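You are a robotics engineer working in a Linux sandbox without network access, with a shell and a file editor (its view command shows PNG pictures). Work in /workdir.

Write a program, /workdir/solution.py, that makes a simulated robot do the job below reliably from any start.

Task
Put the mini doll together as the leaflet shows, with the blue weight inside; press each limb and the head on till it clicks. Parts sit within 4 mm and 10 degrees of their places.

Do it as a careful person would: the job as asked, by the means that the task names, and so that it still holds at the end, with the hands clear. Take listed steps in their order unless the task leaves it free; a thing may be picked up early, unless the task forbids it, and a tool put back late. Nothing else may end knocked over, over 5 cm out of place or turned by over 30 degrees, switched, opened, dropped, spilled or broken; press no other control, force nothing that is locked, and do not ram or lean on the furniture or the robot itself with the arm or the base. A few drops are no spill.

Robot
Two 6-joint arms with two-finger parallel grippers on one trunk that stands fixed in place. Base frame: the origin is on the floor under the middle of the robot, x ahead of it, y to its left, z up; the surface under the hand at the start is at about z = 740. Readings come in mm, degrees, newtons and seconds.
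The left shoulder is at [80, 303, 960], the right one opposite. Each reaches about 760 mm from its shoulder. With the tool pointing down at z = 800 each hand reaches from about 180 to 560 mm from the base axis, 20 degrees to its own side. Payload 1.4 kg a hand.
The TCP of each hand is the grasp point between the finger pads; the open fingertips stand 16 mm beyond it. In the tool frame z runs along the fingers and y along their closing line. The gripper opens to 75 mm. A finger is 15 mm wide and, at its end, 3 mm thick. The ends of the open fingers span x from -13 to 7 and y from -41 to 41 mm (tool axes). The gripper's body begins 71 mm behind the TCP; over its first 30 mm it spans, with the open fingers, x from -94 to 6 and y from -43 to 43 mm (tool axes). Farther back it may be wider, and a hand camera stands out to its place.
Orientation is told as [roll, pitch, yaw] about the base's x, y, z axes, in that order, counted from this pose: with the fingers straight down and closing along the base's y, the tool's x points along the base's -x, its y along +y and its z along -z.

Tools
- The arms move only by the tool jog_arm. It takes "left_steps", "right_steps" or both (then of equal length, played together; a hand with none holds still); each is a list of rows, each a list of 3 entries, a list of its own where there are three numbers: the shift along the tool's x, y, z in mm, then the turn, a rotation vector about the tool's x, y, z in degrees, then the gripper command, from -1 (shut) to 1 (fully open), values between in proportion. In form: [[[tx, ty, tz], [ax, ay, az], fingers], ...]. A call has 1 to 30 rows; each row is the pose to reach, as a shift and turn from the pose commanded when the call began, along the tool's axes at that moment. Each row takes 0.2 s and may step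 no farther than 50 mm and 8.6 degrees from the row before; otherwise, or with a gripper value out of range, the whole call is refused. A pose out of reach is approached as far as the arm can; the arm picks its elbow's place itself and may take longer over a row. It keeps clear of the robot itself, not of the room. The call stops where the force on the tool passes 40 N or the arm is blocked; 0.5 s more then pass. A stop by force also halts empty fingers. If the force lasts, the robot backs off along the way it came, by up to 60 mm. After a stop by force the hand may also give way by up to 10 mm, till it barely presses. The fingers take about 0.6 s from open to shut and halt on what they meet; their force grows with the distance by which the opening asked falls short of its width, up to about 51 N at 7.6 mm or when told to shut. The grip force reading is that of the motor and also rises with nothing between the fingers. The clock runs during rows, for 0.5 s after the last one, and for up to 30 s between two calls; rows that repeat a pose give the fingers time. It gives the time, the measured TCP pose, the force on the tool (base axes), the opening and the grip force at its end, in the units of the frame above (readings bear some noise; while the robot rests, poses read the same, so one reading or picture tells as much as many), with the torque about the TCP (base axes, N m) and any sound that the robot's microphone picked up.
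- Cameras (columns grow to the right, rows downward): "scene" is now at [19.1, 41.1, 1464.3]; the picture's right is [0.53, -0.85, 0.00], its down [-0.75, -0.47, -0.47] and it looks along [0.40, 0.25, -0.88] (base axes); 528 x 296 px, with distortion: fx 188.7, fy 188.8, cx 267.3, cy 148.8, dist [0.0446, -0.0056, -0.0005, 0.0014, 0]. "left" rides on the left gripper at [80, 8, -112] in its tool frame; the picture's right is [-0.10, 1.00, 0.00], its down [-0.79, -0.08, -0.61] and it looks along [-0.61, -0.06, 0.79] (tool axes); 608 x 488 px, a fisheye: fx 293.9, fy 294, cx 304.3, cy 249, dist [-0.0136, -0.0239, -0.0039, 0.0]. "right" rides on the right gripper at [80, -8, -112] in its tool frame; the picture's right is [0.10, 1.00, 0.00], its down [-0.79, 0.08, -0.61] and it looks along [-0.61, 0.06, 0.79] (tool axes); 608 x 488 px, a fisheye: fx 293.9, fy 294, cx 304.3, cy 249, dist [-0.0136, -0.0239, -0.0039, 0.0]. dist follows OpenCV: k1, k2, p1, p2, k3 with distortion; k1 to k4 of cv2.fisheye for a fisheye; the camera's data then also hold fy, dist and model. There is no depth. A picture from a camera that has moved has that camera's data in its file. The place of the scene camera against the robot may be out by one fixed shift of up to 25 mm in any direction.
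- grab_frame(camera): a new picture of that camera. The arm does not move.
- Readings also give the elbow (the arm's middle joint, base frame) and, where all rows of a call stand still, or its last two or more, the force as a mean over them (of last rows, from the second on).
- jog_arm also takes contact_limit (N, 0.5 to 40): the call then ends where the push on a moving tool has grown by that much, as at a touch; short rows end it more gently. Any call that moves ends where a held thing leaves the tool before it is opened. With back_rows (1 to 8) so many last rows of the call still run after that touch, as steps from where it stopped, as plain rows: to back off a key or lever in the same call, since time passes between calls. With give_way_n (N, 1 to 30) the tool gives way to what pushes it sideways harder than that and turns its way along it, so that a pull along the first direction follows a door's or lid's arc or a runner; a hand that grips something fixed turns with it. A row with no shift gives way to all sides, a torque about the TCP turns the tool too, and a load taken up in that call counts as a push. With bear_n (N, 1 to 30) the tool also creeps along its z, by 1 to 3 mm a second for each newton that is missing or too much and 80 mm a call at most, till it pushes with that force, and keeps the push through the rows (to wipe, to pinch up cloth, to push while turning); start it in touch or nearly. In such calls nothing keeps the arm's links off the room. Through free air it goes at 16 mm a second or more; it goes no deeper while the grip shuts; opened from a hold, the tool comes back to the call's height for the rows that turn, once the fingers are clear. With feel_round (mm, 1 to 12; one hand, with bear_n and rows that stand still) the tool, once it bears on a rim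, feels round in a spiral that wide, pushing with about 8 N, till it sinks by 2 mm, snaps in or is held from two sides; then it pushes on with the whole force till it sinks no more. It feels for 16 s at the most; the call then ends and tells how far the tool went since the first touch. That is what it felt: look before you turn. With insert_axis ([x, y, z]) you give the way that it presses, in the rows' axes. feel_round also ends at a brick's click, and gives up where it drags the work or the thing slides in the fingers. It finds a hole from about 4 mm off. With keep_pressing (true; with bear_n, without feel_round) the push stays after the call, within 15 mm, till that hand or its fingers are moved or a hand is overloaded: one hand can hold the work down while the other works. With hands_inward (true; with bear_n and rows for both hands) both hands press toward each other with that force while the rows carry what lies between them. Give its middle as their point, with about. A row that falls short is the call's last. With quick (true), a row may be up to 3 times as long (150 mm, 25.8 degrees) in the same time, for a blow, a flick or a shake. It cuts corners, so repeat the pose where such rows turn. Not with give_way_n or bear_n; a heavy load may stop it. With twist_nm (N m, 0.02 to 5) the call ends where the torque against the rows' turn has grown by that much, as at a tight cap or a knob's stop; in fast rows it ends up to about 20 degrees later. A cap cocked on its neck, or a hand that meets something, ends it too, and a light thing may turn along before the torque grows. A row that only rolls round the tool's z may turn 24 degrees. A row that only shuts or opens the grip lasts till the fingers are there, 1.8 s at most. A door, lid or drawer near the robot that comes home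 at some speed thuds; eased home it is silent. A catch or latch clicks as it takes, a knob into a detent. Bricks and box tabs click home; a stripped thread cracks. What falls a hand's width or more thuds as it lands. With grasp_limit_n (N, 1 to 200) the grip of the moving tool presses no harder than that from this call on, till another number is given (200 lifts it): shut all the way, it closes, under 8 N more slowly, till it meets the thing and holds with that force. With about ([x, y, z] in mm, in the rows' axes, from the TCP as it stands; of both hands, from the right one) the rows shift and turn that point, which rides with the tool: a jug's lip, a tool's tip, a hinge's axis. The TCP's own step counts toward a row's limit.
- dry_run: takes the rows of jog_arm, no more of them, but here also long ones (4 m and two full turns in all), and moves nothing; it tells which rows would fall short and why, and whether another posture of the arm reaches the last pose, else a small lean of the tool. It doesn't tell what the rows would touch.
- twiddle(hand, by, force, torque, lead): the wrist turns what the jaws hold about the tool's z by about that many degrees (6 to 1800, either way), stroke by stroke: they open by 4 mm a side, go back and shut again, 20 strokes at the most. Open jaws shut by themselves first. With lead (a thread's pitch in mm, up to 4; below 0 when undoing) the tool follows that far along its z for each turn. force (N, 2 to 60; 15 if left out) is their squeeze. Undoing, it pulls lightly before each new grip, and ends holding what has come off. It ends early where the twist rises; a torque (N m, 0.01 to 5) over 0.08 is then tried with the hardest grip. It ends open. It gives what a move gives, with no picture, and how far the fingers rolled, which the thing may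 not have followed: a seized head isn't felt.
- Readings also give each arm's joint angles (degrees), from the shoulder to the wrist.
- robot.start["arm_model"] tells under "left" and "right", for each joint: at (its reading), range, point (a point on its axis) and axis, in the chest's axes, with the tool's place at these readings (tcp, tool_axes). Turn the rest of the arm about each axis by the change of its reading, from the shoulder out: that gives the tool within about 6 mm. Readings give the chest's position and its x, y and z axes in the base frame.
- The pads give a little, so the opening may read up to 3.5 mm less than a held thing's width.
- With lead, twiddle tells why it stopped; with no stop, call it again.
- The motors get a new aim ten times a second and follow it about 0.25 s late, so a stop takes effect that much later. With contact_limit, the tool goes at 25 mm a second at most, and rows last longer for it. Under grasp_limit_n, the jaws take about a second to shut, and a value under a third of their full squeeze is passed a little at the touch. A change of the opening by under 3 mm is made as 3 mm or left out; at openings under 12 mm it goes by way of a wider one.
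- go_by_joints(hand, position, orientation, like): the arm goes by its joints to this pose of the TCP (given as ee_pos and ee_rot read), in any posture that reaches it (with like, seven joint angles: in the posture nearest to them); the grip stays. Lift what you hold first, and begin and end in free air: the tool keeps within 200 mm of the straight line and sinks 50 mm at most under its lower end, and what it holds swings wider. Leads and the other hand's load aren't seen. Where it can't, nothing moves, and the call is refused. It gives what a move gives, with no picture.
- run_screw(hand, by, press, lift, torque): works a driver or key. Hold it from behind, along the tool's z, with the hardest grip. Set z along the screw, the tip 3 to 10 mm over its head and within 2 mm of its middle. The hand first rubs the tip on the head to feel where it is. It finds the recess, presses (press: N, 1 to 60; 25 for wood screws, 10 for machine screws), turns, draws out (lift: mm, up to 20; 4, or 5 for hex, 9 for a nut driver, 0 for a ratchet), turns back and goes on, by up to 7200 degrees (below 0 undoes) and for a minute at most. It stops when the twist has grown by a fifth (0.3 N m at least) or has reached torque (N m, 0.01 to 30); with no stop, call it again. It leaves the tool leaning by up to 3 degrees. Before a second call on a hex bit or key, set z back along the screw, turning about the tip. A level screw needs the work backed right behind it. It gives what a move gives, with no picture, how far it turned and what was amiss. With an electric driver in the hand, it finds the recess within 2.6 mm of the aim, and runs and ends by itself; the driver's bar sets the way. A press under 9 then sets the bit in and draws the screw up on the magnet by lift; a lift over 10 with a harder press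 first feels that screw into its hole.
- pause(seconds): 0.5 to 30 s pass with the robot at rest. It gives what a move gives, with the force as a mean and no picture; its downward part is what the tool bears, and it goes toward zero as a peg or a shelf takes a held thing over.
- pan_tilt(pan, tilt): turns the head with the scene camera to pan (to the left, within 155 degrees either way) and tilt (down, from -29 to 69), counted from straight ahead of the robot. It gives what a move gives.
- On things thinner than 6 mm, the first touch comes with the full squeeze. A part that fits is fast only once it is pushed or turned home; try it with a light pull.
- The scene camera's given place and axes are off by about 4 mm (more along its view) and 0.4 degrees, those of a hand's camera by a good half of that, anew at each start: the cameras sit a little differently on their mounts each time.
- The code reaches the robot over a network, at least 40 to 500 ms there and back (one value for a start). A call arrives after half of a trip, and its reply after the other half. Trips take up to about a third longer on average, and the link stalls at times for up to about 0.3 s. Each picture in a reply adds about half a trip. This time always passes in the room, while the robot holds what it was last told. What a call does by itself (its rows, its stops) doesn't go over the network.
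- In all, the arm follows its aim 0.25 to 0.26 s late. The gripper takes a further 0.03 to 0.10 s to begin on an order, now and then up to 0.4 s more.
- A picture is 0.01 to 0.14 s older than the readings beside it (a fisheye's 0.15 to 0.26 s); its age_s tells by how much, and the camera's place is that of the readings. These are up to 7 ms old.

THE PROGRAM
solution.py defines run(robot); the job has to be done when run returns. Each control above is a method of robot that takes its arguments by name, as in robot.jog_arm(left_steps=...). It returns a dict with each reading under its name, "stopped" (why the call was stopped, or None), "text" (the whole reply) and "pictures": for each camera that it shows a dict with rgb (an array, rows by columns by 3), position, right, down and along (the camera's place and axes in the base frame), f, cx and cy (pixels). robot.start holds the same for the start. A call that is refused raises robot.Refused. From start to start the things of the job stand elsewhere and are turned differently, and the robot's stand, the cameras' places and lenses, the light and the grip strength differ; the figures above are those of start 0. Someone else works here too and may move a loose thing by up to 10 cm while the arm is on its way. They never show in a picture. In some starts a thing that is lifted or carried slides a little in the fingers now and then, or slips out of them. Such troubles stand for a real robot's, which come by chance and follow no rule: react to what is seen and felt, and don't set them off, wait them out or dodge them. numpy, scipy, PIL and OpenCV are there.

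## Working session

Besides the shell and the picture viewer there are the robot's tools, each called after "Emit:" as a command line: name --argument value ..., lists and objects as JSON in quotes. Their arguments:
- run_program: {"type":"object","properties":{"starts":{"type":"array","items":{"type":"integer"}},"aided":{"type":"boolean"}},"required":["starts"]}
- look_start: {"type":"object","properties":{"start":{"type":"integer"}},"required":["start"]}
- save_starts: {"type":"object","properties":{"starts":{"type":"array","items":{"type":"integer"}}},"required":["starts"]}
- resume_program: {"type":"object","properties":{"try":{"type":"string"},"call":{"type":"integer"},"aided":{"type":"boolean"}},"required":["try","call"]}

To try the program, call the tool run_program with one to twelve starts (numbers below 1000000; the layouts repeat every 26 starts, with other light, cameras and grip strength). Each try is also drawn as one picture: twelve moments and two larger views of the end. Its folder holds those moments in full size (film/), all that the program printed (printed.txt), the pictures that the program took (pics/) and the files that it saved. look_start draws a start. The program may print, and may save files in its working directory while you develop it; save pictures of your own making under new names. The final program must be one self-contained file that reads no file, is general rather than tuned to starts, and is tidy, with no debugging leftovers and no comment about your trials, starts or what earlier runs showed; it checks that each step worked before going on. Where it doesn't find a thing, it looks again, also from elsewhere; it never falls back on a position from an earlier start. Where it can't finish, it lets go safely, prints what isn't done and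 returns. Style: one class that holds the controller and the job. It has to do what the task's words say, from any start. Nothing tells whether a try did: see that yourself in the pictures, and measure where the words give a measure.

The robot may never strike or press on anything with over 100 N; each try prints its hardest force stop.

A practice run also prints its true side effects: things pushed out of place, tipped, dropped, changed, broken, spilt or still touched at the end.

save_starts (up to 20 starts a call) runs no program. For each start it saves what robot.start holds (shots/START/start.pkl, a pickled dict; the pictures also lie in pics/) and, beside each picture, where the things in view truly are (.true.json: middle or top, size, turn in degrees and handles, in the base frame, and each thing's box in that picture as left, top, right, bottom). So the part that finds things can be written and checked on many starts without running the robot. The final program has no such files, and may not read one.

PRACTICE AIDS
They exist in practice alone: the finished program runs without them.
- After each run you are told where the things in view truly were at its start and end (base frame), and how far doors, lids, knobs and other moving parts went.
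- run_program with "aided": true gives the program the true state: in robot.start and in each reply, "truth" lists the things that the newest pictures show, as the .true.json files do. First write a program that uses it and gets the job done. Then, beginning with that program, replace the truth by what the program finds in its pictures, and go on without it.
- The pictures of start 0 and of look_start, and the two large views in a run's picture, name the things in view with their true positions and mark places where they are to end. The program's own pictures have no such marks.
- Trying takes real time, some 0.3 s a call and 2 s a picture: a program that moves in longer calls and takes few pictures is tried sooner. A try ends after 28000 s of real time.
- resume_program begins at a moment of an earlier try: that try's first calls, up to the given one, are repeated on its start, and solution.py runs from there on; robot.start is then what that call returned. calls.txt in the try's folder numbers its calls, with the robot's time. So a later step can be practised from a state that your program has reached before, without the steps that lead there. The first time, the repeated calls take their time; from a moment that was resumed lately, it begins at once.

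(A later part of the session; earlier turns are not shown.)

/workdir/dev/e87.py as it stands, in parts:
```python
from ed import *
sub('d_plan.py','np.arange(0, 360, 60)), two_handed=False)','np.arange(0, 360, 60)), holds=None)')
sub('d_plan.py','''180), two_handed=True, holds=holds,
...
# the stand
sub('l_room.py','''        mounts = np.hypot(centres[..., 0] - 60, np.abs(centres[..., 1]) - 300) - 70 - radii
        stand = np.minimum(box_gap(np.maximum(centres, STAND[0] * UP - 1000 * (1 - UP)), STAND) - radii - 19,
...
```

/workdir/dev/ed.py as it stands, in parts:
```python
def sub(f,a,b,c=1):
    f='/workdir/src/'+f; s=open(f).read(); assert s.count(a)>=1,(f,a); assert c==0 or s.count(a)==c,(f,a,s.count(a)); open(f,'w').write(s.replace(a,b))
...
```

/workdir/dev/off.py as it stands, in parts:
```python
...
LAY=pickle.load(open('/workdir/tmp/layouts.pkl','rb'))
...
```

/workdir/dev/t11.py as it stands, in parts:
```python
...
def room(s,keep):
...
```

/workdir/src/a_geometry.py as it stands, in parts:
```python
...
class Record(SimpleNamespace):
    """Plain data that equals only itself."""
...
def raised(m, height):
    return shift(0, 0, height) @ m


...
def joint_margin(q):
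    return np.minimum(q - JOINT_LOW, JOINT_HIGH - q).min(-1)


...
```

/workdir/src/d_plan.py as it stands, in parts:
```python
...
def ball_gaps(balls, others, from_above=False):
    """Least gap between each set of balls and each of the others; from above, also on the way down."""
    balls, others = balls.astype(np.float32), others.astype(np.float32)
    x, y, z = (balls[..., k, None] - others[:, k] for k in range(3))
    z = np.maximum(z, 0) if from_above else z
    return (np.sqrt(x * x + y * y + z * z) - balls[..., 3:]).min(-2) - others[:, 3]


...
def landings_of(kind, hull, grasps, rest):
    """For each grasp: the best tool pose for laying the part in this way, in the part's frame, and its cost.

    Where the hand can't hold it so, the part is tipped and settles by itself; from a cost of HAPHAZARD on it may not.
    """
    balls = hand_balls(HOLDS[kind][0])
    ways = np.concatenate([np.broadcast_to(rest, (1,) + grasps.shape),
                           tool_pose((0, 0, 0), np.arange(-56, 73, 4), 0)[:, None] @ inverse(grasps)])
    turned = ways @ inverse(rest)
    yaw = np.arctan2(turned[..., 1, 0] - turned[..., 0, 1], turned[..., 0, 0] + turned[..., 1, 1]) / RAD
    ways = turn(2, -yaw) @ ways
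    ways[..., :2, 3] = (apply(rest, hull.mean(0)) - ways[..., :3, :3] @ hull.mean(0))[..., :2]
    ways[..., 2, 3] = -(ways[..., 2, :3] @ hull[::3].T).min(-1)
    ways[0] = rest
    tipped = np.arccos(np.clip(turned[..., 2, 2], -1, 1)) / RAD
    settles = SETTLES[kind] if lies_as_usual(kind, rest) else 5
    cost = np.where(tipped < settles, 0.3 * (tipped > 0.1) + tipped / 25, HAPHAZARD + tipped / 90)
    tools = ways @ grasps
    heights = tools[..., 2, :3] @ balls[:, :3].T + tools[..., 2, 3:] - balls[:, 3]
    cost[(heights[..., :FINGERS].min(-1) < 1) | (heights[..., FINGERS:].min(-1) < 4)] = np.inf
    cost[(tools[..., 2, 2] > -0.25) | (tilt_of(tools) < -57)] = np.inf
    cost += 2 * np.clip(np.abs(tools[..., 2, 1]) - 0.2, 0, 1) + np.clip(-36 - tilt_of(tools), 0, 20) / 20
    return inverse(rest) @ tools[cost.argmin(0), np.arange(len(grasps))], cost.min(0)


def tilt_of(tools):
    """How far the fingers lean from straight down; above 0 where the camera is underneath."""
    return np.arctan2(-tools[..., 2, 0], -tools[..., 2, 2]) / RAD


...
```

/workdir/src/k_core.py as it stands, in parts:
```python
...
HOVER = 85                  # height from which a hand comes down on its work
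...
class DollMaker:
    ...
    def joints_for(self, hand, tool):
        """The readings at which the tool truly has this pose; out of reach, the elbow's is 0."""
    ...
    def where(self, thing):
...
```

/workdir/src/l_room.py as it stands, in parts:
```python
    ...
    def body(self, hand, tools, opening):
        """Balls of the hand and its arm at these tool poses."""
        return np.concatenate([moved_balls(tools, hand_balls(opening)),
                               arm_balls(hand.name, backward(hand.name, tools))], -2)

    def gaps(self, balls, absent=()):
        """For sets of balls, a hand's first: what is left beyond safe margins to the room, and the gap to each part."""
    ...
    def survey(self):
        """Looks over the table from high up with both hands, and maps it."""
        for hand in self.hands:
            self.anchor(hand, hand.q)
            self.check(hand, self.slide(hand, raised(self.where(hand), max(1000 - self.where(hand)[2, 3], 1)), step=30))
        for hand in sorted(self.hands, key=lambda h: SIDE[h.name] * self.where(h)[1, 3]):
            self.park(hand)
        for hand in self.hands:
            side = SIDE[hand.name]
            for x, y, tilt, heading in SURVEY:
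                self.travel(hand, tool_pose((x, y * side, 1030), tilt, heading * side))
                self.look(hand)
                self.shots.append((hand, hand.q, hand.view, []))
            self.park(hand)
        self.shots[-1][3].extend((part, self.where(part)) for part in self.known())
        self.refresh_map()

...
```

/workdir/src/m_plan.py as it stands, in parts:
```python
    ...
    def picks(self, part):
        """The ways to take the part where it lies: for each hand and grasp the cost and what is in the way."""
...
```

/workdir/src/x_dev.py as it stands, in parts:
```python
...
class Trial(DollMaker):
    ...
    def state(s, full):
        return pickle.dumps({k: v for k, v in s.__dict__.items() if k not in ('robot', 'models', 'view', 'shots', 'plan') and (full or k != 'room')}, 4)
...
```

```bash
cd /workdir; cat dev/off.py; cat build.sh; cat dev/q.sh; cat dev/ed.py
```

```text
"""offline access to logged states and pictures"""
import sys,glob,pickle,cv2,numpy as np,os
src=''.join(open(f).read() for f in sorted(glob.glob('/workdir/src/[a-w]_*.py')))+open('/workdir/src/x_dev.py').read()
exec(compile(src,'all','exec'),globals())
_M=None
def blank():
    global _M
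    s=Trial.__new__(Trial); s.robot=Record(n=0)
    if _M is None: _M=build_models()
    s.models=_M; return s
def rundir(run): return sorted(glob.glob('/workdir/runs/%s*'%run))[0]
def state(run,name):
    s=blank(); f=glob.glob(rundir(run)+'/**/%s.pkl'%(name if isinstance(name,str) else '%04d'%name),recursive=True)[0]
    s.load(open(f,'rb').read()); return s
def pic(run,n):
    p=pickle.load(open(glob.glob(rundir(run)+'/**/%04d.pic'%n,recursive=True)[0],'rb')); p['rgb']=cv2.imdecode(p['rgb'],1); return p
def both(run,n):
    s=state(run,n); p=pic(run,n); h=s.hands[p['hand']=='right']; v=make_view(p,h.table); v.hand=h; return s,v
def overlay(s,v,fits,k=3,reach=3):
    im=cv2.resize((255*(v.rgb/255.)**.7).astype(np.uint8),None,fx=k,fy=k,interpolation=cv2.INTER_CUBIC); pts=[]
    for p,pose in fits:
        l=outline(v,p.model,pose,s.surroundings(v,p))
        if len(l.point)<3: continue
        find_edges(v,l,reach); uvs=project(v,l.point); pts.append(uvs)
        for uv,q,o in zip(uvs,l.sure,l.offset):
            cv2.circle(im,tuple(np.round(uv*k+(k-1)/2).astype(int).tolist()),1,(80,80,255) if q<.3 else (0,255,0) if abs(o)<1 else (255,0,0),-1)
    if not pts: return cv2.resize(im,(600,600))[...,::-1].copy()
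    pts=np.vstack(pts); c=(pts.min(0)+pts.max(0))/2; r=max((pts.max(0)-pts.min(0)).max()/2+12,30)
    return cv2.resize(cv2.getRectSubPix(im,(int(2*r*k),)*2,tuple((c*k).tolist())),(600,600),interpolation=cv2.INTER_AREA)[...,::-1].copy()
def sheet(ims,names=None,n=3,f='/workdir/tmp/a.png'):
    for im,t in zip(ims,names or []): cv2.putText(im,t,(5,20),0,.6,(0,255,255),2)
    while len(ims)%n: ims.append(ims[0]*0)
    cv2.imwrite(f,np.vstack([np.hstack(ims[i:i+n]) for i in range(0,len(ims),n)]))
LAY=pickle.load(open('/workdir/tmp/layouts.pkl','rb'))
def truth(n): return [true_pose(t) for t in LAY[n%26] if 'shirt' not in t['name'] and 'leaf' not in t['name']]
def reading(name,q,opening=75.):
    tool=forward(name,q); r=tool@DOWN
    return {name+'_ee_pos':tool[:3,3],name+'_ee_rot':np.array([np.arctan2(r[2,1],r[2,2]),-np.arcsin(r[2,0]),np.arctan2(r[1,0],r[0,0])])/RAD,name+'_grip_width':opening,name+'_contact_force':[0,0,0]}
def survey_replies(n):
    d='/workdir/runs/%s_start%d'%('025' if n<12 else '026' if n<24 else '027',n); out=[]
    for f in sorted(glob.glob(d+'/dbg/*.pic')):
        st=pickle.loads(pickle.loads(open(f[:-4]+'.pkl','rb').read())[1]); p=pickle.load(open(f,'rb')); p['rgb']=cv2.imdecode(p['rgb'],1)
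        r={'pictures':{p['hand']:p},'hand':p['hand'],'name':f[-8:-4],'mounts':[h.mount for h in st['hands']]}
        for h in st['hands']: r.update(reading(h.name,h.q,h.opening))
        out.append(r)
    return out
def maker(first,cls=None):
    """a DollMaker that starts at these readings"""
    blank(); globals()['build_models']=lambda:_M
    start=dict(first,pictures={})
    for name,m in zip(SIDE,first['mounts']):
        c=shift(first[name+'_ee_pos'])@turn(2,first[name+'_ee_rot'][2])@turn(1,first[name+'_ee_rot'][1])@turn(0,first[name+'_ee_rot'][0])@DOWN@m
        start['pictures'][name]=dict(position=c[:3,3],along=c[:3,2],down=c[:3,1])
    return (cls or DollMaker)(Record(start=start))
#!/bin/sh
cd /workdir/src; cat [a-w]_*.py "$@" > ../solution.py
#!/bin/sh
# q.sh RUN: the main events of every start of a run
for d in /workdir/runs/$1*; do [ -f $d/dbg/log.txt ] && cp $d/dbg/log.txt $d/printed.txt; echo "== $d"; sed '/^Traceback/,$d' $d/printed.txt | grep -v -e ' look ' -e ' read ' -e ' settle ' -e 'heard: snap' -e ' picked ' -e ' put ' -e ' HOLD' -e ' JOB ' -e ' done ' -e 'SNAP$'| awk '/DROPPED|PICK/{p=1} p' | sed "s/  */ /g; s/\([0-9]\)\.[0-9]* /\1 /g; s/\([0-9]\)\.[0-9]*\]/\1]/g; s/'centre': //g; s/'yaw': //g; s/'tilt': /t/g; s/\.0,/,/g; s/('\([a-z_]*\)', [0-9]*)/\1/g; s/ at \[[^]]*\]//g" | cut -c1-130 | awk '{k=$0; sub(/^#[0-9]* /,"",k); if(k==a||k==b){}else print; b=a; a=k}' | tr "\n" ";"; echo; done
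def sub(f,a,b,c=1):
    f='/workdir/src/'+f; s=open(f).read(); assert s.count(a)>=1,(f,a); assert c==0 or s.count(a)==c,(f,a,s.count(a)); open(f,'w').write(s.replace(a,b))
def cut(f,a,b,new):
    """replace from the start of a up to (not including) b"""
    f='/workdir/src/'+f; s=open(f).read(); i=s.index(a); j=s.index(b,i+1) if b else len(s); open(f,'w').write(s[:i]+new+s[j:])
```

```bash
cd /workdir; cat src/b_models.py
```

```text
# ------------------------------------------------------- shapes of the parts
# The torso, head, weight and soother stand on their origin, with x to the doll's
# front. A limb has its origin in the mouth of its socket, x away from the torso.

SKIN, WHITE, HAIR, BLUE, TEAL, HOLE, DULL = range(1, 8)
VOXEL = 0.7


def smooth(rows, n):
    k = np.arange(len(rows))
    return PchipInterpolator(k, np.asarray(rows, float))(np.linspace(0, k[-1], n * k[-1] + 1))


def loft(centres, u, v, n):
    """Closed grid of points through rings with these centres and half axes."""
    a = np.arange(n)[:, None] * 2 * np.pi / n
    grid = centres[:, None] + (1 + (np.pi / n) ** 2 / 3) * (np.cos(a) * u[:, None] + np.sin(a) * v[:, None])
    ends = [centres[i] + (grid[i] - centres[i]) * 0.01 for i in (0, -1)]
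    return np.concatenate([ends[0][None], grid, ends[1][None]])


def lathe(rows, n):
    """Rings about z from rows of z, half x[, half y[, centre x]]."""
    rows = np.asarray(rows, float).T
    zero = 0 * rows[0]
    return loft(np.c_[rows[3] if len(rows) > 3 else zero, zero, rows[0]],
                np.c_[rows[1], zero, zero], np.c_[zero, rows[min(2, len(rows) - 1)], zero], n)


def egg(centre, radii, n=20):
    a = np.linspace(0.12, np.pi - 0.12, n // 2 + 1)
    return lathe(np.c_[-np.cos(a), np.sin(a)], n) * radii + centre


def stud(seat, radius):
    """A flat boss with its white peg."""
    rows = [(-10, radius), (-5, radius), (-2.5, radius), (-0.6, radius), (0, radius - 0.6),
            (0, 4.62), (2.4, 4.6), (4.8, 4.6), (7.1, 3.3)]
    return apply(seat @ turn(1, 90), lathe(rows, 28)), [SKIN] * 6 + [WHITE] * 4


HIP = {s: shift(24.55, 15.8 * s, 14.8) @ turn(2, 22.25 * s) for s in (1, -1)}
SHOULDER = {s: shift(2.94, 28.15 * s, 67.9) @ turn(2, 76.64 * s) for s in (1, -1)}


def torso_shape():
    nappy = smooth([(2, 22.83, 25.82), (9.9, 24.13, 27.95), (17.9, 24.79, 28.53),
                    (26.8, 25.75, 29.13), (35.68, 24.98, 28.96)], 3)
    chest = smooth([(35.98, 24.73, 28.31), (44.7, 24.11, 28.04), (55.6, 23.45, 27.19),
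                    (66.5, 22.52, 26.55), (74.5, 21.98, 24.87), (80.4, 21.29, 22.99),
                    (85.4, 18.1, 18.48), (88.4, 16.29, 16.03)], 3)
    neck = [(91.4, 13.73, 13.73), (94.3, 13.73, 13.73), (95.3, 12.22, 12.22), (95.3, 11.13, 11.13)]
    body = lathe(np.vstack([nappy, chest, neck]), 72)
    colours = [SKIN] + [WHITE] * len(nappy) + [SKIN] * (len(chest) + 3) + [HOLE]
    return ([(body, colours)] + [stud(seat, 12.24) for seat in HIP.values()]
            + [stud(seat, 10.26) for seat in SHOULDER.values()])


def leg_shape():
    rows = smooth([(0, 13.50, 13.62, 0), (6.90, 13.74, 13.82, 0), (14.71, 13.92, 13.83, -0.11),
                   (23.56, 13.63, 13.64, -0.14), (32.41, 12.20, 12.36, -0.80), (41.27, 11.16, 11.18, -2.11),
                   (49.19, 10.59, 10.64, -3), (57, 9.27, 9.35, -3.87), (64.91, 8.02, 8.02, -4.92),
                   (72.84, 7.09, 7.32, -5.84)], 4)
    shank = apply(turn(1, 90) @ turn(2, 180), lathe(np.vstack([(0, 4.80, 4.80, 0), rows]), 40))
    return [(shank, [HOLE] + [SKIN] * (len(rows) + 1)),
            (egg((74.51, 0, 3.28), (6.06, 8.77, 16.96), 56), SKIN),
            (egg((75.12, 0, 15.89), (2.97, 8.42, 3.89), 28), SKIN)]


def arm_shape(side):
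    rows = smooth([(0, 0, 0, 10.65, 10.68, 0), (7.25, 0, 0, 10.73, 10.82, 0),
                   (14.49, -0.09, 0.04, 10.97, 10.87, 2), (21.74, 0.67, 0.07, 10.52, 10.46, 12),
                   (29.2, 3.01, 0.11, 10.12, 9.94, 40), (29.61, 6.16, 0.24, 9.83, 9.68, 68),
                   (32.79, 18.63, 0.59, 8.42, 8.25, 78), (35.37, 27.95, 0.86, 7.46, 7.16, 80),
                   (36.46, 36.23, 1.29, 6.94, 6.67, 80), (36.36, 41.49, 1.44, 7.05, 8.04, 80)], 4)
    rows = np.vstack([(0, 0, 0, 4.8, 4.8, 0), rows])
    bend, zero = rows[:, 5] * RAD, 0 * rows[:, 0]
    limb = loft(rows[:, :3], np.c_[-np.sin(bend), np.cos(bend), zero] * rows[:, 3:4],
                np.c_[zero, zero, rows[:, 4]], 36)
    pieces = [(limb, [HOLE] + [SKIN] * len(rows)),
              (egg((36.41, 41.98, 1.39), (7.03, 8.98, 7.89)), SKIN),
              (egg((36.15, 48.15, 1.68), (5.22, 2.28, 9.05)), SKIN),
              (egg((31.09, 44.75, 2.11), (3.77, 2.57, 5.21)), SKIN)]
    return [(grid * [1, -side, 1], colour) for grid, colour in pieces]


def head_shape():
    ball = egg((0, 0, 0), (1, 1, 1), 72)
    x, y, z = np.moveaxis(ball, 2, 0)
    bulge = -0.16 * x * z - 0.55 * z * (1 - z * z) - 0.08 * x * y * y + 0.6 * z * y * y
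    skull = ball * ((29.93, 27.18, 30.61) + bulge[..., None]) + (1.12, 0, 36.43)
    pieces = [(lathe(np.c_[[0, 4, 8, 12, 17], np.linspace(17.72, 18.6, 5)], 48), SKIN), (skull, HAIR),
              (egg((9.14, 0, 22.37), (20.44, 22.37, 20.6), 48), SKIN),
              (egg((17.79, 0, 10.72), (6.76, 8.56, 8.96), 24), SKIN),
              (egg((28.52, 0, 27.36), (5.27, 4.53, 3.39), 16), SKIN),
              (egg((32.08, 0, 17.85), (2.96, 4.81, 2.63), 16), SKIN)]
    for s in (1, -1):
        pieces += [(egg((16.36, 10.66 * s, 21.24), (11.3, 10.26, 11.69), 24), SKIN),
                   (egg((0, 27 * s, 29.83), (4.78, 3.17, 7.06), 24), SKIN)]
    return pieces


def weight_shape():
    return [(lathe([(0, 9.4)] + [(z, 10.35) for z in np.linspace(1, 79.9, 21)] + [(80.9, 9.4)], 36), BLUE)]


def soother_shape():
    rows = [(0, 9.9), (0.6, 10.5), (2.3, 10.5), (2.9, 9.9), (3.1, 5.8), (8, 5.8), (13.6, 5.7), (15, 4.3)]
    return [(lathe(rows, 48), [DULL] * 2 + [TEAL] * 7)]


def mesh_edges(grid, colours):
    """Per edge: middle, the normals and colours of its two faces, length, way across it."""
    beside = np.roll(grid, -1, 1)
    normal = unit(np.cross(beside[1:] - grid[:-1], grid[1:] - beside[:-1]))
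    centre = (grid[1:] + grid[:-1] + beside[1:] + beside[:-1]) / 4
    normal *= np.sign(((centre - centre.mean((0, 1))) * normal).sum())
    along = [(grid[1:] + grid[:-1]) / 2, np.roll(normal, 1, 1), normal, colours, colours,
             norm(grid[1:] - grid[:-1]), centre - np.roll(centre, 1, 1)]
    around = [(grid + beside)[1:-1] / 2, normal[:-1], normal[1:], colours[:-1], colours[1:],
              norm(beside - grid)[1:-1], centre[1:] - centre[:-1]]
    return [np.concatenate([x.reshape(-1, *x.shape[2:]) for x in pair]) for pair in zip(along, around)]


def fill_voxels(model, grid, colours):
    points, labels = [], []
    closed = np.concatenate([grid, grid[:, :1]], 1)
    for a, b, colour in zip(closed, closed[1:], colours[:, 0]):
        band = np.linspace(a, b, int(norm(b - a).max() / VOXEL * 2) + 2)
        steps = int(norm(np.diff(band, axis=1)).max() / VOXEL * 2) + 2
        points.append(np.linspace(band[:, :-1], band[:, 1:], steps).reshape(-1, 3))
        labels.append(np.full(len(points[-1]), colour))
    index = ((np.concatenate(points) - model.corner) / VOXEL).astype(int)
    low, high = index.min(0) - 1, index.max(0) + 2
    piece = np.zeros(high - low, np.uint8)
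    piece[tuple((index - low).T)] = np.concatenate(labels)
    piece[ndimage.binary_fill_holes(piece > 0) & (piece == 0)] = np.bincount(colours.ravel()).argmax()
    room = model.voxels[tuple(map(slice, low, high))]
    room[room == 0] = piece[room == 0]


def build_model(pieces, balls):
    """Edges for the outline, voxels for what a part hides, balls for keeping clear of it."""
    pieces = [(grid, np.broadcast_to(np.reshape(colour, (-1, 1)), (len(grid) - 1, grid.shape[1])))
              for grid, colour in pieces]
    columns = [np.concatenate(c) for c in zip(*[mesh_edges(*piece) for piece in pieces])]
    model = Record(**dict(zip(("point", "normal1", "normal2", "colour1", "colour2", "length", "across"), columns)))
    low, high = model.point.min(0), model.point.max(0)
    model.middle, model.corner = (low + high) / 2, low - 3
    model.radius = norm(model.point - model.middle).max() + 1
    model.voxels = np.zeros(np.ceil((high - low + 6) / VOXEL).astype(int), np.uint8)
    for piece in pieces:
        fill_voxels(model, *piece)
    model.balls = np.array(balls, float)
    solid = model.voxels > 0
    shell = np.random.default_rng(0).permutation(np.argwhere(solid & ~ndimage.binary_erosion(solid)))[:3500]
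    model.cloud, model.cloud_colour = model.corner + VOXEL * (shell + 0.5), model.voxels[tuple(shell.T)]
    model.cloud_normal = -unit(np.stack(np.gradient(ndimage.gaussian_filter(solid * 1.0, 1.5)), -1)[tuple(shell.T)])
    model.hull = model.point[ConvexHull(model.point).vertices]
    model.colour = {BLUE: BLUE, TEAL: TEAL}.get(model.colour1[-1], SKIN)
    return model


def build_models():
    pegs = [(*apply(seat, (2, 0, 0)), 6) for seat in (*HIP.values(), *SHOULDER.values())]
    models = {
        "torso": build_model(torso_shape(), [(0, y, z, r) for y in (-4, 4) for z, r in
                                             ((14, 25), (30, 26), (50, 24), (68, 22))] + [(0, 0, 85, 16)] + pegs),
        "leg": build_model(leg_shape(), [(6, 0, 0, 14), (21, 0, 0, 14), (36, 0, -1, 12), (49, 0, -3, 11),
                                         (61, 0, -4, 9), (73, 0, -4, 9), (74, 0, 11, 9)]),
        "head": build_model(head_shape(), [(1, 0, 36, 31), (0, 0, 8, 19), (16, 0, 20, 19)]),
        "weight": build_model(weight_shape(), [(0, 0, z, 11.5) for z in np.linspace(7, 74, 6)]),
        "soother": build_model(soother_shape(), [(0, 0, 2, 10), (0, 0, 10, 5.5)])}
    head = models["head"]
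    head.cloud_colour[head.cloud @ [-0.62, 0, 0.78] < 24] = SKIN
    for name, s in SIDE.items():
        models[name + " arm"] = build_model(arm_shape(s), [
            (5, 0, 0, 11), (16, 0, 0, 11), (28, -3 * s, 0, 10.5), (32, -16 * s, 0, 9),
            (35, -29 * s, 1, 8), (36, -42 * s, 1, 9)])
    for kind, model in models.items():
        model.up, model.long = REST[kind][2, :3], 0 if kind in LIMBS else 2
    return models


ROUND, LIMBS = ("weight", "soother"), ("leg", "left arm", "right arm")
REST = {"torso": np.eye(4), "head": np.eye(4), "weight": np.eye(4), "soother": np.eye(4), "leg": shift(0, 0, 13.6),
        **{name + " arm": shift(0, 0, 12.4) @ turn(1, 3.5) @ turn(0, 3.4 * s) for name, s in SIDE.items()}}
SPINS = turn(2, np.arange(0, 360, 15))
FALLEN = {"torso": turn(1, 94) @ SPINS, "head": turn(1, 97) @ SPINS, "weight": turn(1, [90]), "soother": turn(1, [113]),
          "leg": np.vstack([turn(1, 4) @ turn(0, [-90, -45, 45, 90]), turn(1, [-90])]),
          "left arm": turn(0, [180]), "right arm": turn(0, [180])}


def ways_to_lie(kind, model, any_way):
    """Poses on a floor at z = 0, turned all round: as the part usually lies, and as it may after a fall."""
    usual = turn(2, np.arange(0, 360, 360 if kind in ROUND else 10)) @ REST[kind]
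    fallen = raised(FALLEN[kind], -apply(FALLEN[kind], model.hull)[..., 2].min(1))
    fallen = (turn(2, np.arange(0, 360, 12))[:, None] @ fallen).reshape(-1, 4, 4)
    return np.vstack([usual, fallen]) if any_way else usual


def way_of(model, pose):
    """How a part lies on the table, as a pose over the origin of a floor at z = 0."""
    return shift(*-apply(pose, model.middle)[:2], -TABLE) @ pose


def lies_as_usual(kind, pose):
    return pose[2, :3] @ REST[kind][2, :3] > np.cos(22 * RAD)
```

```bash
cd /workdir/dev; export OMP_NUM_THREADS=1 OPENBLAS_NUM_THREADS=1; sed -i "s/s=state('057_start150','P0069'); balls=/balls=/" mem.py; python mem.py | tail -1
```

```text
{'ball_gaps': 130, 'grasps_of': 15, 'joints_for': 48, 'gaps': 12, 'assess': 48, 'swept': 4, 'uses': 31, 'hems_in': 133, 'rate_sites': 53, 'rate_doll': 136, 'stations': 38, 'places': 38, 'landings_of': 256, 'reachable': 10, 'route': 14, 'viewpoint': 76, 'make_view': 31, 'cast_on_model': 4, 'doubled': 3, 'outline': 4, 'patches': 0, 'likeness': 11, 'guess_poses': 12, 'identify': 12, 'look': 14, 'map_room': 40}
```

```bash
cd /workdir/dev; export OMP_NUM_THREADS=1 OPENBLAS_NUM_THREADS=1; cp -r ../src ../old/src_3010; cat > e88.py <<'E'
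from ed import *
sub('d_plan.py','''    balls, others = balls.astype(np.float32), others.astype(np.float32)
''','''    if balls.ndim > 2 and len(balls) > 1 and balls.size * len(others) > 2e6:
        return np.concatenate([ball_gaps(half, others, from_above) for half in np.array_split(balls, 2)])
    balls, others = balls.astype(np.float32), others.astype(np.float32)
''')
sub('d_plan.py','''    ways[..., 2, 3] = -(ways[..., 2, :3] @ hull[::3].T).min(-1)
''','''    ways[..., 2, 3] = [-(up @ hull[::3].T).min(-1) for up in ways[..., 2, :3]]
''')
sub('l_room.py','''                self.shots.append((hand, hand.q, hand.view, []))
''','''                kept = {name: vars(hand.view)[name] for name in ("focal", "centre", "lens", "ground", "green", "dark")}
                self.shots.append((hand, hand.q, Record(**kept), []))
''')
E
python e88.py; python mem.py | tail -6; ./q.sh 057
```

```text
057_start142:P0503 rss 149 peak 179
view rss 154 peak 179
17.505568 {1: dtype('float32'), 3: dtype('float32'), 2: dtype('float32'), 4: dtype('float32'), 5: dtype('float32'), 6: dtype('float32')}
view rss 173 peak 179
17.505568 {1: dtype('float32'), 3: dtype('float32'), 2: dtype('float32'), 4: dtype('float32'), 5: dtype('float32'), 6: dtype('float32')}
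{'ball_gaps': 11, 'grasps_of': 10, 'joints_for': 48, 'gaps': 11, 'assess': 48, 'swept': 4, 'uses': 31, 'hems_in': 13, 'rate_sites': 53, 'rate_doll': 57, 'stations': 20, 'places': 21, 'landings_of': 27, 'reachable': 10, 'route': 11, 'viewpoint': 12, 'make_view': 31, 'cast_on_model': 4, 'doubled': 3, 'outline': 4, 'patches': 0, 'likeness': 11, 'guess_poses': 12, 'identify': 12, 'look': 14, 'map_room': 40}
== /workdir/runs/057_start127
#38 PICK left torso tilt 24;#54 PUT [ 472 9 740 0 0 -164];#68 PICK left weight tilt -8;#86 PUT [ 232 410 740 -0 -0 -142];#103 PICK left weight tilt 32;#155 PICK right leg tilt 48;#224 PICK left leg tilt 16;#239 PUT [260 399 753 -0 -0 -95];#253 PICK left leg tilt 48;#338 PICK left left arm tilt 40;#356 PUT [373 257 752 5 0 -89];#370 PICK right left arm tilt 48;#442 PICK left right arm tilt 8;#460 PUT [324 432 752 -5 -2 138];#472 PICK left right arm tilt 44;#556 PICK left head tilt 24;#612 PICK right soother tilt -24;
== /workdir/runs/057_start133
#39 PICK left torso tilt 24;#55 PUT [ 459 159 740 0 -0 -163];#81 PUT [ 449 111 740 0 -0 -174];#97 PICK left weight tilt 16;#137 PICK left torso tilt 24;#154 PUT [ 459 171 740 -0 0 -169];#173 PICK left leg tilt 0;#189 PUT [ 366 112 753 0 -0 -143];#201 PICK right leg tilt 48;#268 PICK left leg tilt -8;#289 PUT [ 296 -106 753 -0 0 104];#306 PICK left leg tilt 44;#414 PICK right left arm tilt 24;#420 FORGET left arm;#420 FOUND left arm [492 -29 752 5 -1 -86] merit 0.88;Setback: the left arm has moved;#420 RECOVER [prepare, prepare, restage, move, pick, pick, grip, find_in_place];#428 PICK left right arm tilt 24;#445 PUT [ 388 3 752 4 5 -171];#459 PICK left right arm tilt 48;#532 PICK right left arm tilt 32;#547 PUT [ 453 -11 752 5 -0 -110];#563 PICK right left arm tilt 48;#634 PICK left torso tilt 24;#652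 PUT [ 460 173 740 0 0 -147];#675 PICK right head tilt 44;#730 PICK right soother tilt -24;
== /workdir/runs/057_start141
#43 PICK left torso tilt 24;#60 PUT [482 37 740 0 -0 169];#78 PICK left weight tilt 24;#122 PICK right leg tilt 48;#202 PICK left leg tilt 48;#270 PICK left right arm tilt 48;#377 PICK right left arm tilt 40;#397 PUT [ 493 -77 752 5 -2 -135];#411 PICK right left arm tilt 44;Setback: the left arm has slid in the fingers;#434 RECOVER [assemble, assemble, check_grasp];#441 PICK right left arm tilt 39;#441 PUT [ 457 -84 752 5 -1 -111];#456 PICK right left arm tilt 44;#532 PICK right head tilt 32;#572 PICK left soother tilt -24;
== /workdir/runs/057_start142
#38 PICK left torso tilt 24;#51 PUT [490 120 740 0 0 178];#64 PICK left weight tilt 24;#114 PICK right leg tilt 44;#189 PICK left leg tilt 44;#259 PICK left right arm tilt 24;#277 PUT [556 209 752 -5 -0 94];#292 PICK left right arm tilt 48;#363 PICK left head tilt 24;#384 PUT [ 435 -23 740 -0 -0 -140];#399 PICK left left arm tilt 32;#414 PUT [ 374 -105 752 5 0 -77];#426 PICK right left arm tilt 48;
== /workdir/runs/057_start143
#40 PICK left torso tilt 44;#53 PUT [ 533 -100 740 0 0 -174 ];#70 PICK right weight tilt 56;Setback: the weight has slid in the fingers;#99 RECOVER [assemble, assemble, check_grasp];#102 PICK right weight tilt 55;#102 PUT [478 -25 740 -0 -0 13 ];#123 PICK right weight tilt 24;#175 PICK right leg tilt 48;#248 PICK left leg tilt 48;#326 PICK right left arm tilt 32;#344 PUT [ 624 -189 752 5 -1 -114];#357 PICK right left arm tilt 48;#436 PICK left right arm tilt 32;#442 FORGET right arm;#442 FOUND right arm [676 147 752 -4 1 62] merit 0.95;Setback: the right arm has moved;#442 RECOVER [prepare, prepare, restage, move, pick, pick, grip, find_in_place];#452 PICK left right arm tilt 40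;#469 PUT [663 185 752 -5 -2 145];#486 PICK left right arm tilt 48;#564 PICK right head tilt 40;#583 PUT [ 624 -312 740 0 -0 -151];#597 PICK right soother tilt 48;#614 PUT [ 517 -246 740 0 0 -16];#628 PICK right soother tilt 24;#644 PUT [ 523 -253 740 0 0 66];#677 PUT [ 526 -263 740 0 -0 138];#692 PICK right head tilt 24;#710 STOPPED stopped in row 8 (right hand): the held thing left the tool; the commanded pose is now the measured one;#710 jog_arm ['heard: thud'];Setback: the right hand was stopped;#710 RECOVER [assemble, assemble, travel, check];#713 FORGET head;#731 FOUND head [ 760 -251 769 95 -12 -54] merit 0.95;#737 PICK right head tilt 56;#753 PUT [ 476 -424 740 0 0 104];#769 FORGET head;#771 FOUND head [ 485 -427 740 0 0 103] merit 0.95;#776 PICK right head tilt 24;#823 PICK right soother tilt 24;#840 PUT [ 512 35 740 -0 0 -177];#863 PICK left soother tilt -24;
== /workdir/runs/057_start145
#39 PICK left torso tilt 24;#42 FORGET torso;Setback: the torso is not where it was;#43 RECOVER [prepare, prepare, place_doll, move, pick, pick, grip, find_in_place];#49 FOUND torso [459 16 740 0 0 15] merit 0.82;#54 PICK right torso tilt 16;#75 PUT [ 515 -102 740 0 0 -177];#92 PICK left weight tilt 48;#110 STOPPED stopped in row 6 (left hand): the held thing left the tool; the commanded pose is now the measured one;#110 FORGET weight;Setback: the weight slipped out;#110 RECOVER [assemble, assemble, pick, pick, check];#118 FOUND weight [714 352 740 0 -0 -0] merit 0.92;#124 PICK left weight tilt 48;#177 PICK left leg tilt 48;#263 PICK left leg tilt 24;#284 PUT [ 600 131 753 0 -0 -163];#300 PICK right leg tilt 48;#375 PICK left left arm tilt 44;#402 PUT [ 647 36 752 5 -3 -159];#420 PICK right left arm tilt 48;#514 PICK left right arm tilt 16;#532 PUT [ 551 227 752 0 5 -106];#533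 STOPPED stopped in row 25 (left hand): the held thing left the tool; the commanded pose is now the measured one;#533 FORGET right arm;Setback: the right arm slipped out;#533 RECOVER [prepare, prepare, restage, move, put_down, put_down, travel, check];#543 FOUND right arm [537 287 752 -1 4 -85] merit 0.93;#550 PICK left right arm tilt 16;#565 PUT [532 296 752 -5 -3 158 ];#578 PICK left right arm tilt 44;#659 PICK right head tilt 40;#681 PUT [479 55 740 0 0 165];#698 PICK right soother tilt 44;#726 PUT [461 178 740 -0 -0 3];#746 PICK right head tilt 24;#794 PICK left soother tilt -24;
== /workdir/runs/057_start147
#40 PICK left torso tilt 16;#53 PUT [471 45 740 -0 0 169];#67 PICK left weight tilt 56;#116 PICK right leg tilt 48;#190 PICK left leg tilt 48;#245 FORGET right arm;#245 FOUND right arm [615 -4 752 -4 -2 91] merit 0.88;#262 PICK right left arm tilt 40;#277 PUT [ 528 -58 752 5 -1 -116 ];#290 PICK right left arm tilt 48;#361 PICK right head tilt 24;#377 PUT [ 549 -206 740 0 -0 99];#390 PICK right right arm tilt 48;#412 PUT [572 47 752 -5 -0 95];Setback: no room to set the right arm down;#416 RECOVER [prepare, prepare, restage, move, put_down, put_down];#422 PICK right right arm tilt 45;#422 PUT [464 -89 752 -3 3 -6];#436 PICK left right arm tilt 32;#454 PUT [488 311 752 0 5 -95];#472 PICK left right arm tilt 48;Setback: no way to move the soother;#547 RECOVER [prepare, prepare, restage];#555 PICK right head tilt 32;Setback: no way to move the soother;#605 RECOVER [prepare, prepare, restage];Not fitted: soother;
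== /workdir/runs/057_start148
#39 PICK left torso tilt 24;#54 PUT [504 111 740 -0 0 167 ];#65 PICK left weight tilt 24;#110 PICK left leg tilt 48;#183 PICK right leg tilt 48;#253 PICK left left arm tilt 44;#276 PUT [ 460 -102 752 5 -0 -98];#296 PICK right left arm tilt 48;#385 PICK left right arm tilt 24;#400 PUT [562 251 752 -5 -0 108];#414 PICK left right arm tilt 48;#562 PICK right head tilt 56;#609 PICK left soother tilt -24;
== /workdir/runs/057_start150
#41 PICK left torso tilt 24;#56 PUT [455 205 740 0 0 178];
== /workdir/runs/057_start151
#39 PICK left torso tilt 24;#57 PUT [ 521 145 740 -0 0 -175];#73 PICK left weight tilt 24;#119 PICK right leg tilt 48;#207 PICK left leg tilt 48;#286 PICK left right arm tilt 44;#306 PUT [591 246 752 -5 -1 113];#394 PICK left torso tilt 24;#414 PUT [ 520 131 740 -0 0 -176];#433 PICK right left arm tilt 44;#454 PUT [ 673 -79 752 5 -1 -127];#473 PICK right left arm tilt 40;#491 PUT [ 646 -72 752 5 -1 -114];#507 PICK right left arm tilt 48;#583 PICK right soother tilt 44;#599 PUT [504 -23 740 -0 0 -15];#614 PICK right head tilt 44;#658 pulse head (8, 0) True ;#666 PICK right soother tilt -24;
== /workdir/runs/057_start152
#39 PICK right torso tilt 32;#55 PUT [ 485 35 740 0 -0 -176];#77 PICK left weight tilt 40;#140 PICK left leg tilt 48;#227 PICK left torso tilt 24;#248 PUT [ 500 159 740 0 0 -177];#266 PICK right leg tilt 48;#338 PICK left right arm tilt 48;#413 PICK left torso tilt 24;#437 PUT [ 480 156 740 -0 0 -175];#456 PICK right left arm tilt 32;#475 PUT [ 625 -91 752 5 -0 -111];#490 PICK right left arm tilt 48;#562 PICK left head tilt 24;#577 PUT [444 -11 740 -0 0 -44];#591 PICK left soother tilt 44;#611 PUT [590 199 740 -0 -0 29];#632 PICK left soother tilt 32;#649 PUT [580 217 740 0 -0 77];#663 PICK left soother tilt 24;#676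 PUT [562 194 740 -0 -0 17];#688 PICK left head tilt 16;#730 pulse head (8, 0) True ;#737 PICK left soother tilt 16;#760 PUT [451 26 740 -0 -0 -22];#776 PICK right soother tilt -24;
== /workdir/runs/057_start155
#35 PICK right torso tilt 16;#49 PUT [ 479 -174 740 0 0 176];#64 PICK left weight tilt 48;#130 PICK left leg tilt 48;#207 PICK right leg tilt 48;#294 PICK left right arm tilt 48;#358 PICK right left arm tilt 32;#374 PUT [ 613 -12 752 5 -1 -113];#390 PICK right left arm tilt 44;#497 PICK right head tilt 40;#537 pulse head (8, 0) True ;#544 PICK left soother tilt -24;
```

```bash
cd /workdir/dev; export OMP_NUM_THREADS=1 OPENBLAS_NUM_THREADS=1; cat > w8.py <<'E'
from fake import *
import glob
for f in sorted(glob.glob('/workdir/runs/057_start147/dbg/P*.pkl')):
    s=state('057_start147',f[-9:-4]); p=s.soother; g=s.picks(p); W=s.where(p)
    print(f[-9:-4],W[:3,3].round(1),[(np.isfinite(c).sum(),np.round(c.min(),2)) for c in g.cost],[joint_margin(s.joints_for(h,W@g.tools)).max().round(1) for h in s.hands],[h.offsets.round(1) for h in s.hands])
for h in s.hands:
    q=s.joints_for(h,W@g.tools); m=joint_margin(q)
    for k in np.argsort(-m)[:6]:
        T=W@g.tools[k]; room,parts=s.gaps(s.body(h,T,32)); print(h.name,'tilt %.0f'%tilt_of(T),q[k].round(),m[k].round(1),joint_margin(s.joints_for(h,raised(T,HOVER))).round(1),room.round(1),parts.round())
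print([ (t['name'],t['centre']) for t in LAY[17]])
print(sorted(set(tilt_of(W@g.tools).round())))
for n in range(26): print(n,[np.round(t['centre'][:2]).astype(int).tolist() for t in LAY[n] if 'sooth' in t['name']],end=';')
E
python w8.py; cd ..; python - <<'E'
import pickle
print(open('/workdir/start0/pics/000_left.json').read()[:300])
E
```

```text
P0040 [696.8  49.5 740. ] [(np.int64(2), np.float64(0.72)), (np.int64(0), np.float64(inf))] [np.float64(9.2), np.float64(-20.3)] [array([-0.5,  0.3, -0.4, -1.5, -2.4, -2. ]), array([ 0.4,  0.3, -0.2,  2.2, -0.1,  1.1])]
P0067 [696.2  48.1 739.9] [(np.int64(0), np.float64(inf)), (np.int64(0), np.float64(inf))] [np.float64(7.3), np.float64(-20.4)] [array([-0.9,  0.3,  0. , -2. , -2.4, -2.1]), array([ 0.4,  0.3, -0.1,  2.1, -0.1,  1.2])]
P0116 [695.6  48.2 739.8] [(np.int64(1), np.float64(0.74)), (np.int64(0), np.float64(inf))] [np.float64(8.2), np.float64(-20.5)] [array([-0.9,  0.1,  0.4, -2.4, -2.3, -2.2]), array([0.5, 0.3, 0. , 2. , 0.1, 1.2])]
P0190 [695.7  49.5 739.7] [(np.int64(0), np.float64(inf)), (np.int64(0), np.float64(inf))] [np.float64(6.2), np.float64(-20.8)] [array([-1. ,  0.1,  0.5, -2.5, -2.3, -2.2]), array([ 0.3,  0.7, -0. ,  2. ,  0.1,  0.8])]
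P0262 [695.3  49.6 739.7] [(np.int64(0), np.float64(inf)), (np.int64(0), np.float64(inf))] [np.float64(5.2), np.float64(-20.8)] [array([-1. ,  0.1,  0.6, -2.5, -2.3, -2.3]), array([0.3, 0.6, 0. , 1.9, 0.6, 0.9])]
P0290 [694.8  49.2 739.7] [(np.int64(0), np.float64(inf)), (np.int64(0), np.float64(inf))] [np.float64(5.5), np.float64(-20.9)] [array([-0.9,  0.1,  0.6, -2.5, -2.3, -2.3]), array([0.3, 0.5, 0.1, 1.9, 0.7, 1. ])]
P0361 [694.7  48.9 739.7] [(np.int64(1), np.float64(0.76)), (np.int64(0), np.float64(inf))] [np.float64(7.5), np.float64(-20.7)] [array([-0.9,  0.1,  0.7, -2.5, -2.2, -2.4]), array([0.3, 0.4, 0.3, 1.9, 0.7, 1. ])]
P0390 [694.8  49.1 739.7] [(np.int64(0), np.float64(inf)), (np.int64(0), np.float64(inf))] [np.float64(6.1), np.float64(-20.1)] [array([-0.9,  0.1,  0.7, -2.5, -2.2, -2.4]), array([0.3, 0.3, 0.3, 1.9, 0.7, 1. ])]
P0422 [694.7  49.  739.7] [(np.int64(0), np.float64(inf)), (np.int64(0), np.float64(inf))] [np.float64(6.2), np.float64(-20.3)] [array([-0.9,  0.1,  0.7, -2.5, -2.2, -2.4]), array([0.3, 0.4, 0.3, 1.9, 0.7, 1. ])]
P0436 [694.7  48.9 739.7] [(np.int64(0), np.float64(inf)), (np.int64(0), np.float64(inf))] [np.float64(6.2), np.float64(-20.1)] [array([-0.9,  0.1,  0.7, -2.5, -2.2, -2.4]), array([0.2, 0.4, 0.2, 1.9, 0.7, 1. ])]
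P0472 [694.8  49.  739.6] [(np.int64(0), np.float64(inf)), (np.int64(0), np.float64(inf))] [np.float64(5.9), np.float64(-20.1)] [array([-0.9,  0. ,  0.7, -2.5, -2.3, -2.5]), array([0.3, 0.4, 0.2, 1.9, 0.7, 1. ])]
P0547 [694.7  49.3 739.6] [(np.int64(0), np.float64(inf)), (np.int64(0), np.float64(inf))] [np.float64(5.6), np.float64(-20.2)] [array([-0.9, -0. ,  0.8, -2.5, -2.3, -2.4]), array([0.3, 0.3, 0.2, 1.9, 0.7, 1. ])]
P0553 [694.7  49.3 739.6] [(np.int64(0), np.float64(inf)), (np.int64(0), np.float64(inf))] [np.float64(5.6), np.float64(-20.2)] [array([-0.9, -0. ,  0.8, -2.5, -2.3, -2.4]), array([0.3, 0.3, 0.2, 1.9, 0.7, 1. ])]
P0554 [694.7  49.3 739.6] [(np.int64(0), np.float64(inf)), (np.int64(0), np.float64(inf))] [np.float64(5.6), np.float64(-20.2)] [array([-0.9, -0. ,  0.8, -2.5, -2.3, -2.4]), array([0.3, 0.3, 0.2, 1.9, 0.7, 1. ])]
P0555 [694.7  49.3 739.6] [(np.int64(0), np.float64(inf)), (np.int64(0), np.float64(inf))] [np.float64(5.6), np.float64(-20.2)] [array([-0.9, -0. ,  0.8, -2.5, -2.3, -2.4]), array([0.3, 0.3, 0.2, 1.9, 0.7, 1. ])]
P0605 [694.6  49.  739.6] [(np.int64(0), np.float64(inf)), (np.int64(0), np.float64(inf))] [np.float64(4.5), np.float64(-20.2)] [array([-0.9,  0. ,  0.7, -2.5, -2.3, -2.4]), array([0.3, 0.3, 0.3, 1.9, 0.7, 1. ])]
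P0607 [694.6  49.  739.6] [(np.int64(0), np.float64(inf)), (np.int64(0), np.float64(inf))] [np.float64(4.5), np.float64(-20.2)] [array([-0.9,  0. ,  0.7, -2.5, -2.3, -2.4]), array([0.3, 0.3, 0.3, 1.9, 0.7, 1. ])]
P0608 [694.6  49.  739.6] [(np.int64(0), np.float64(inf)), (np.int64(0), np.float64(inf))] [np.float64(4.5), np.float64(-20.2)] [array([-0.9,  0. ,  0.7, -2.5, -2.3, -2.4]), array([0.3, 0.3, 0.3, 1.9, 0.7, 1. ])]
P0610 [694.6  49.  739.6] [(np.int64(0), np.float64(inf)), (np.int64(0), np.float64(inf))] [np.float64(4.5), np.float64(-20.2)] [array([-0.9,  0. ,  0.7, -2.5, -2.3, -2.4]), array([0.3, 0.3, 0.3, 1.9, 0.7, 1. ])]
P0612 [694.6  49.  739.6] [(np.int64(0), np.float64(inf)), (np.int64(0), np.float64(inf))] [np.float64(4.5), np.float64(-20.2)] [array([-0.9,  0. ,  0.7, -2.5, -2.3, -2.4]), array([0.3, 0.3, 0.3, 1.9, 0.7, 1. ])]
P0614 [694.6  49.  739.6] [(np.int64(0), np.float64(inf)), (np.int64(0), np.float64(inf))] [np.float64(4.5), np.float64(-20.2)] [array([-0.9,  0. ,  0.7, -2.5, -2.3, -2.4]), array([0.3, 0.3, 0.3, 1.9, 0.7, 1. ])]
P0615 [694.6  49.  739.6] [(np.int64(0), np.float64(inf)), (np.int64(0), np.float64(inf))] [np.float64(4.5), np.float64(-20.2)] [array([-0.9,  0. ,  0.7, -2.5, -2.3, -2.4]), array([0.3, 0.3, 0.3, 1.9, 0.7, 1. ])]
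P0617 [694.6  49.  739.6] [(np.int64(0), np.float64(inf)), (np.int64(0), np.float64(inf))] [np.float64(4.5), np.float64(-20.2)] [array([-0.9,  0. ,  0.7, -2.5, -2.3, -2.4]), array([0.3, 0.3, 0.3, 1.9, 0.7, 1. ])]
P0618 [694.6  49.  739.6] [(np.int64(0), np.float64(inf)), (np.int64(0), np.float64(inf))] [np.float64(4.5), np.float64(-20.2)] [array([-0.9,  0. ,  0.7, -2.5, -2.3, -2.4]), array([0.3, 0.3, 0.3, 1.9, 0.7, 1. ])]
P0619 [694.6  49.  739.6] [(np.int64(0), np.float64(inf)), (np.int64(0), np.float64(inf))] [np.float64(4.5), np.float64(-20.2)] [array([-0.9,  0. ,  0.7, -2.5, -2.3, -2.4]), array([0.3, 0.3, 0.3, 1.9, 0.7, 1. ])]
P0620 [694.6  49.  739.6] [(np.int64(0), np.float64(inf)), (np.int64(0), np.float64(inf))] [np.float64(4.5), np.float64(-20.2)] [array([-0.9,  0. ,  0.7, -2.5, -2.3, -2.4]), array([0.3, 0.3, 0.3, 1.9, 0.7, 1. ])]
P0621 [694.6  49.  739.6] [(np.int64(0), np.float64(inf)), (np.int64(0), np.float64(inf))] [np.float64(4.5), np.float64(-20.2)] [array([-0.9,  0. ,  0.7, -2.5, -2.3, -2.4]), array([0.3, 0.3, 0.3, 1.9, 0.7, 1. ])]
P0622 [694.6  49.  739.6] [(np.int64(0), np.float64(inf)), (np.int64(0), np.float64(inf))] [np.float64(4.5), np.float64(-20.2)] [array([-0.9,  0. ,  0.7, -2.5, -2.3, -2.4]), array([0.3, 0.3, 0.3, 1.9, 0.7, 1. ])]
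P0623 [694.6  49.  739.6] [(np.int64(0), np.float64(inf)), (np.int64(0), np.float64(inf))] [np.float64(4.5), np.float64(-20.2)] [array([-0.9,  0. ,  0.7, -2.5, -2.3, -2.4]), array([0.3, 0.3, 0.3, 1.9, 0.7, 1. ])]
P0624 [694.6  49.  739.6] [(np.int64(0), np.float64(inf)), (np.int64(0), np.float64(inf))] [np.float64(4.5), np.float64(-20.2)] [array([-0.9,  0. ,  0.7, -2.5, -2.3, -2.4]), array([0.3, 0.3, 0.3, 1.9, 0.7, 1. ])]
left tilt 52 [23. 80. 37. 13. 98.  7.] 4.5 -1.8 2.2 [41. 39. 58. 91. 71. 87. 41.  7.]
left tilt 52 [20. 81. 36. 14. 83. -4.] 2.6 -33.0 2.2 [ 74.  64.  92. 124.  97. 124.  63.   7.]
left tilt 52 [ 26.  90.  16.  26. 111.  18.] -17.3 -22.4 2.2 [24. 20. 40. 74. 64. 61. 40.  7.]
left tilt -32 [ 19.  92.  13. 108.  83.  17.] -20.0 -25.9 -48.0 [ 71.  49.  74. 140. 116. 118.  53.   6.]
left tilt -24 [  28.   90.   13.   61.  108. -138.] -20.1 -20.1 5.0 [ 48.  15.  46. 114. 112.  76.  68.   6.]
left tilt -8 [  26.   87.   13.   76.   98. -138.] -20.4 -20.4 5.0 [ 64.  26.  60. 143. 134.  99.  77.   6.]
right tilt 48 [ 35.  89.  13. 108. 126. 136.] -20.2 -26.3 5.0 [ 36.  -6.  31.  98. 111.  41.  76.   6.]
right tilt 48 [ 35.  89.  13. 108. 126. 137.] -20.4 -26.5 6.9 [ 36.  -6.  31.  99. 112.  42.  76.   7.]
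right tilt 48 [  22.   89.   13.  109.   53. -139.] -21.4 -26.8 -37.0 [117.  91. 119. 163. 185. 103. 160.   6.]
right tilt 48 [  22.   89.   13.  109.   53. -140.] -21.6 -27.0 -37.0 [119.  93. 121. 165. 187. 105. 162.   7.]
right tilt 24 [  27.   86.   13.   96.   73. -141.] -22.7 -22.7 -32.4 [ 90.  56.  88. 149. 165.  89. 131.   6.]
right tilt 32 [ 32.  87.  13. 102. 110. 141.] -23.1 -23.1 5.0 [ 60.  20.  56. 123. 137.  63. 100.   6.]
[('mini doll torso', [558.0, 302.0, 788.0]), ('body weight', [714.0, 120.0, 781.0]), ('mini doll leg', [459.0, 165.0, 758.0]), ('mini doll leg', [548.0, -65.0, 758.0]), ('mini doll arm', [536.0, 87.0, 750.0]), ('mini doll arm', [682.0, -130.0, 750.0]), ('mini doll head', [563.0, -190.0, 774.0]), ('magnetic soother', [698.0, 48.0, 748.0]), ('pink baby t-shirt', [633.0, -550.0, 742.0])]
[np.float64(-32.0), np.float64(-24.0), np.float64(-16.0), np.float64(-8.0), np.float64(-0.0), np.float64(8.0), np.float64(16.0), np.float64(24.0), np.float64(32.0), np.float64(40.0), np.float64(44.0), np.float64(48.0), np.float64(52.0)]
0 [[275, 152]];1 [[606, 50]];2 [[411, 132]];3 [[274, -285]];4 [[583, 32]];5 [[655, -134]];6 [[499, 34]];7 [];8 [[421, 62]];9 [];10 [[607, -91]];11 [[350, 114]];12 [[336, 82]];13 [];14 [[672, -137]];15 [[665, -93]];16 [[539, -234]];17 [[698, 48]];18 [[526, 16]];19 [[446, 35]];20 [[340, -84]];21 [[590, 63]];22 [[633, 66]];23 [[341, 157]];24 [[621, 91]];25 [[416, 268]];{"position": [254.5, 357.3, 1106.8], "right": [0.0982, 0.9951, 0.0075], "down": [0.784, -0.082, 0.6153], "along": [0.6129, -0.0545, -0.7883], "f": 293.9, "cx": 304.3, "cy": 249.0, "fy": 294.0, "dist": [-0.0136, -0.0239, -0.0039, 0.0], "model": "fisheye", "age_s": 0.215}
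```

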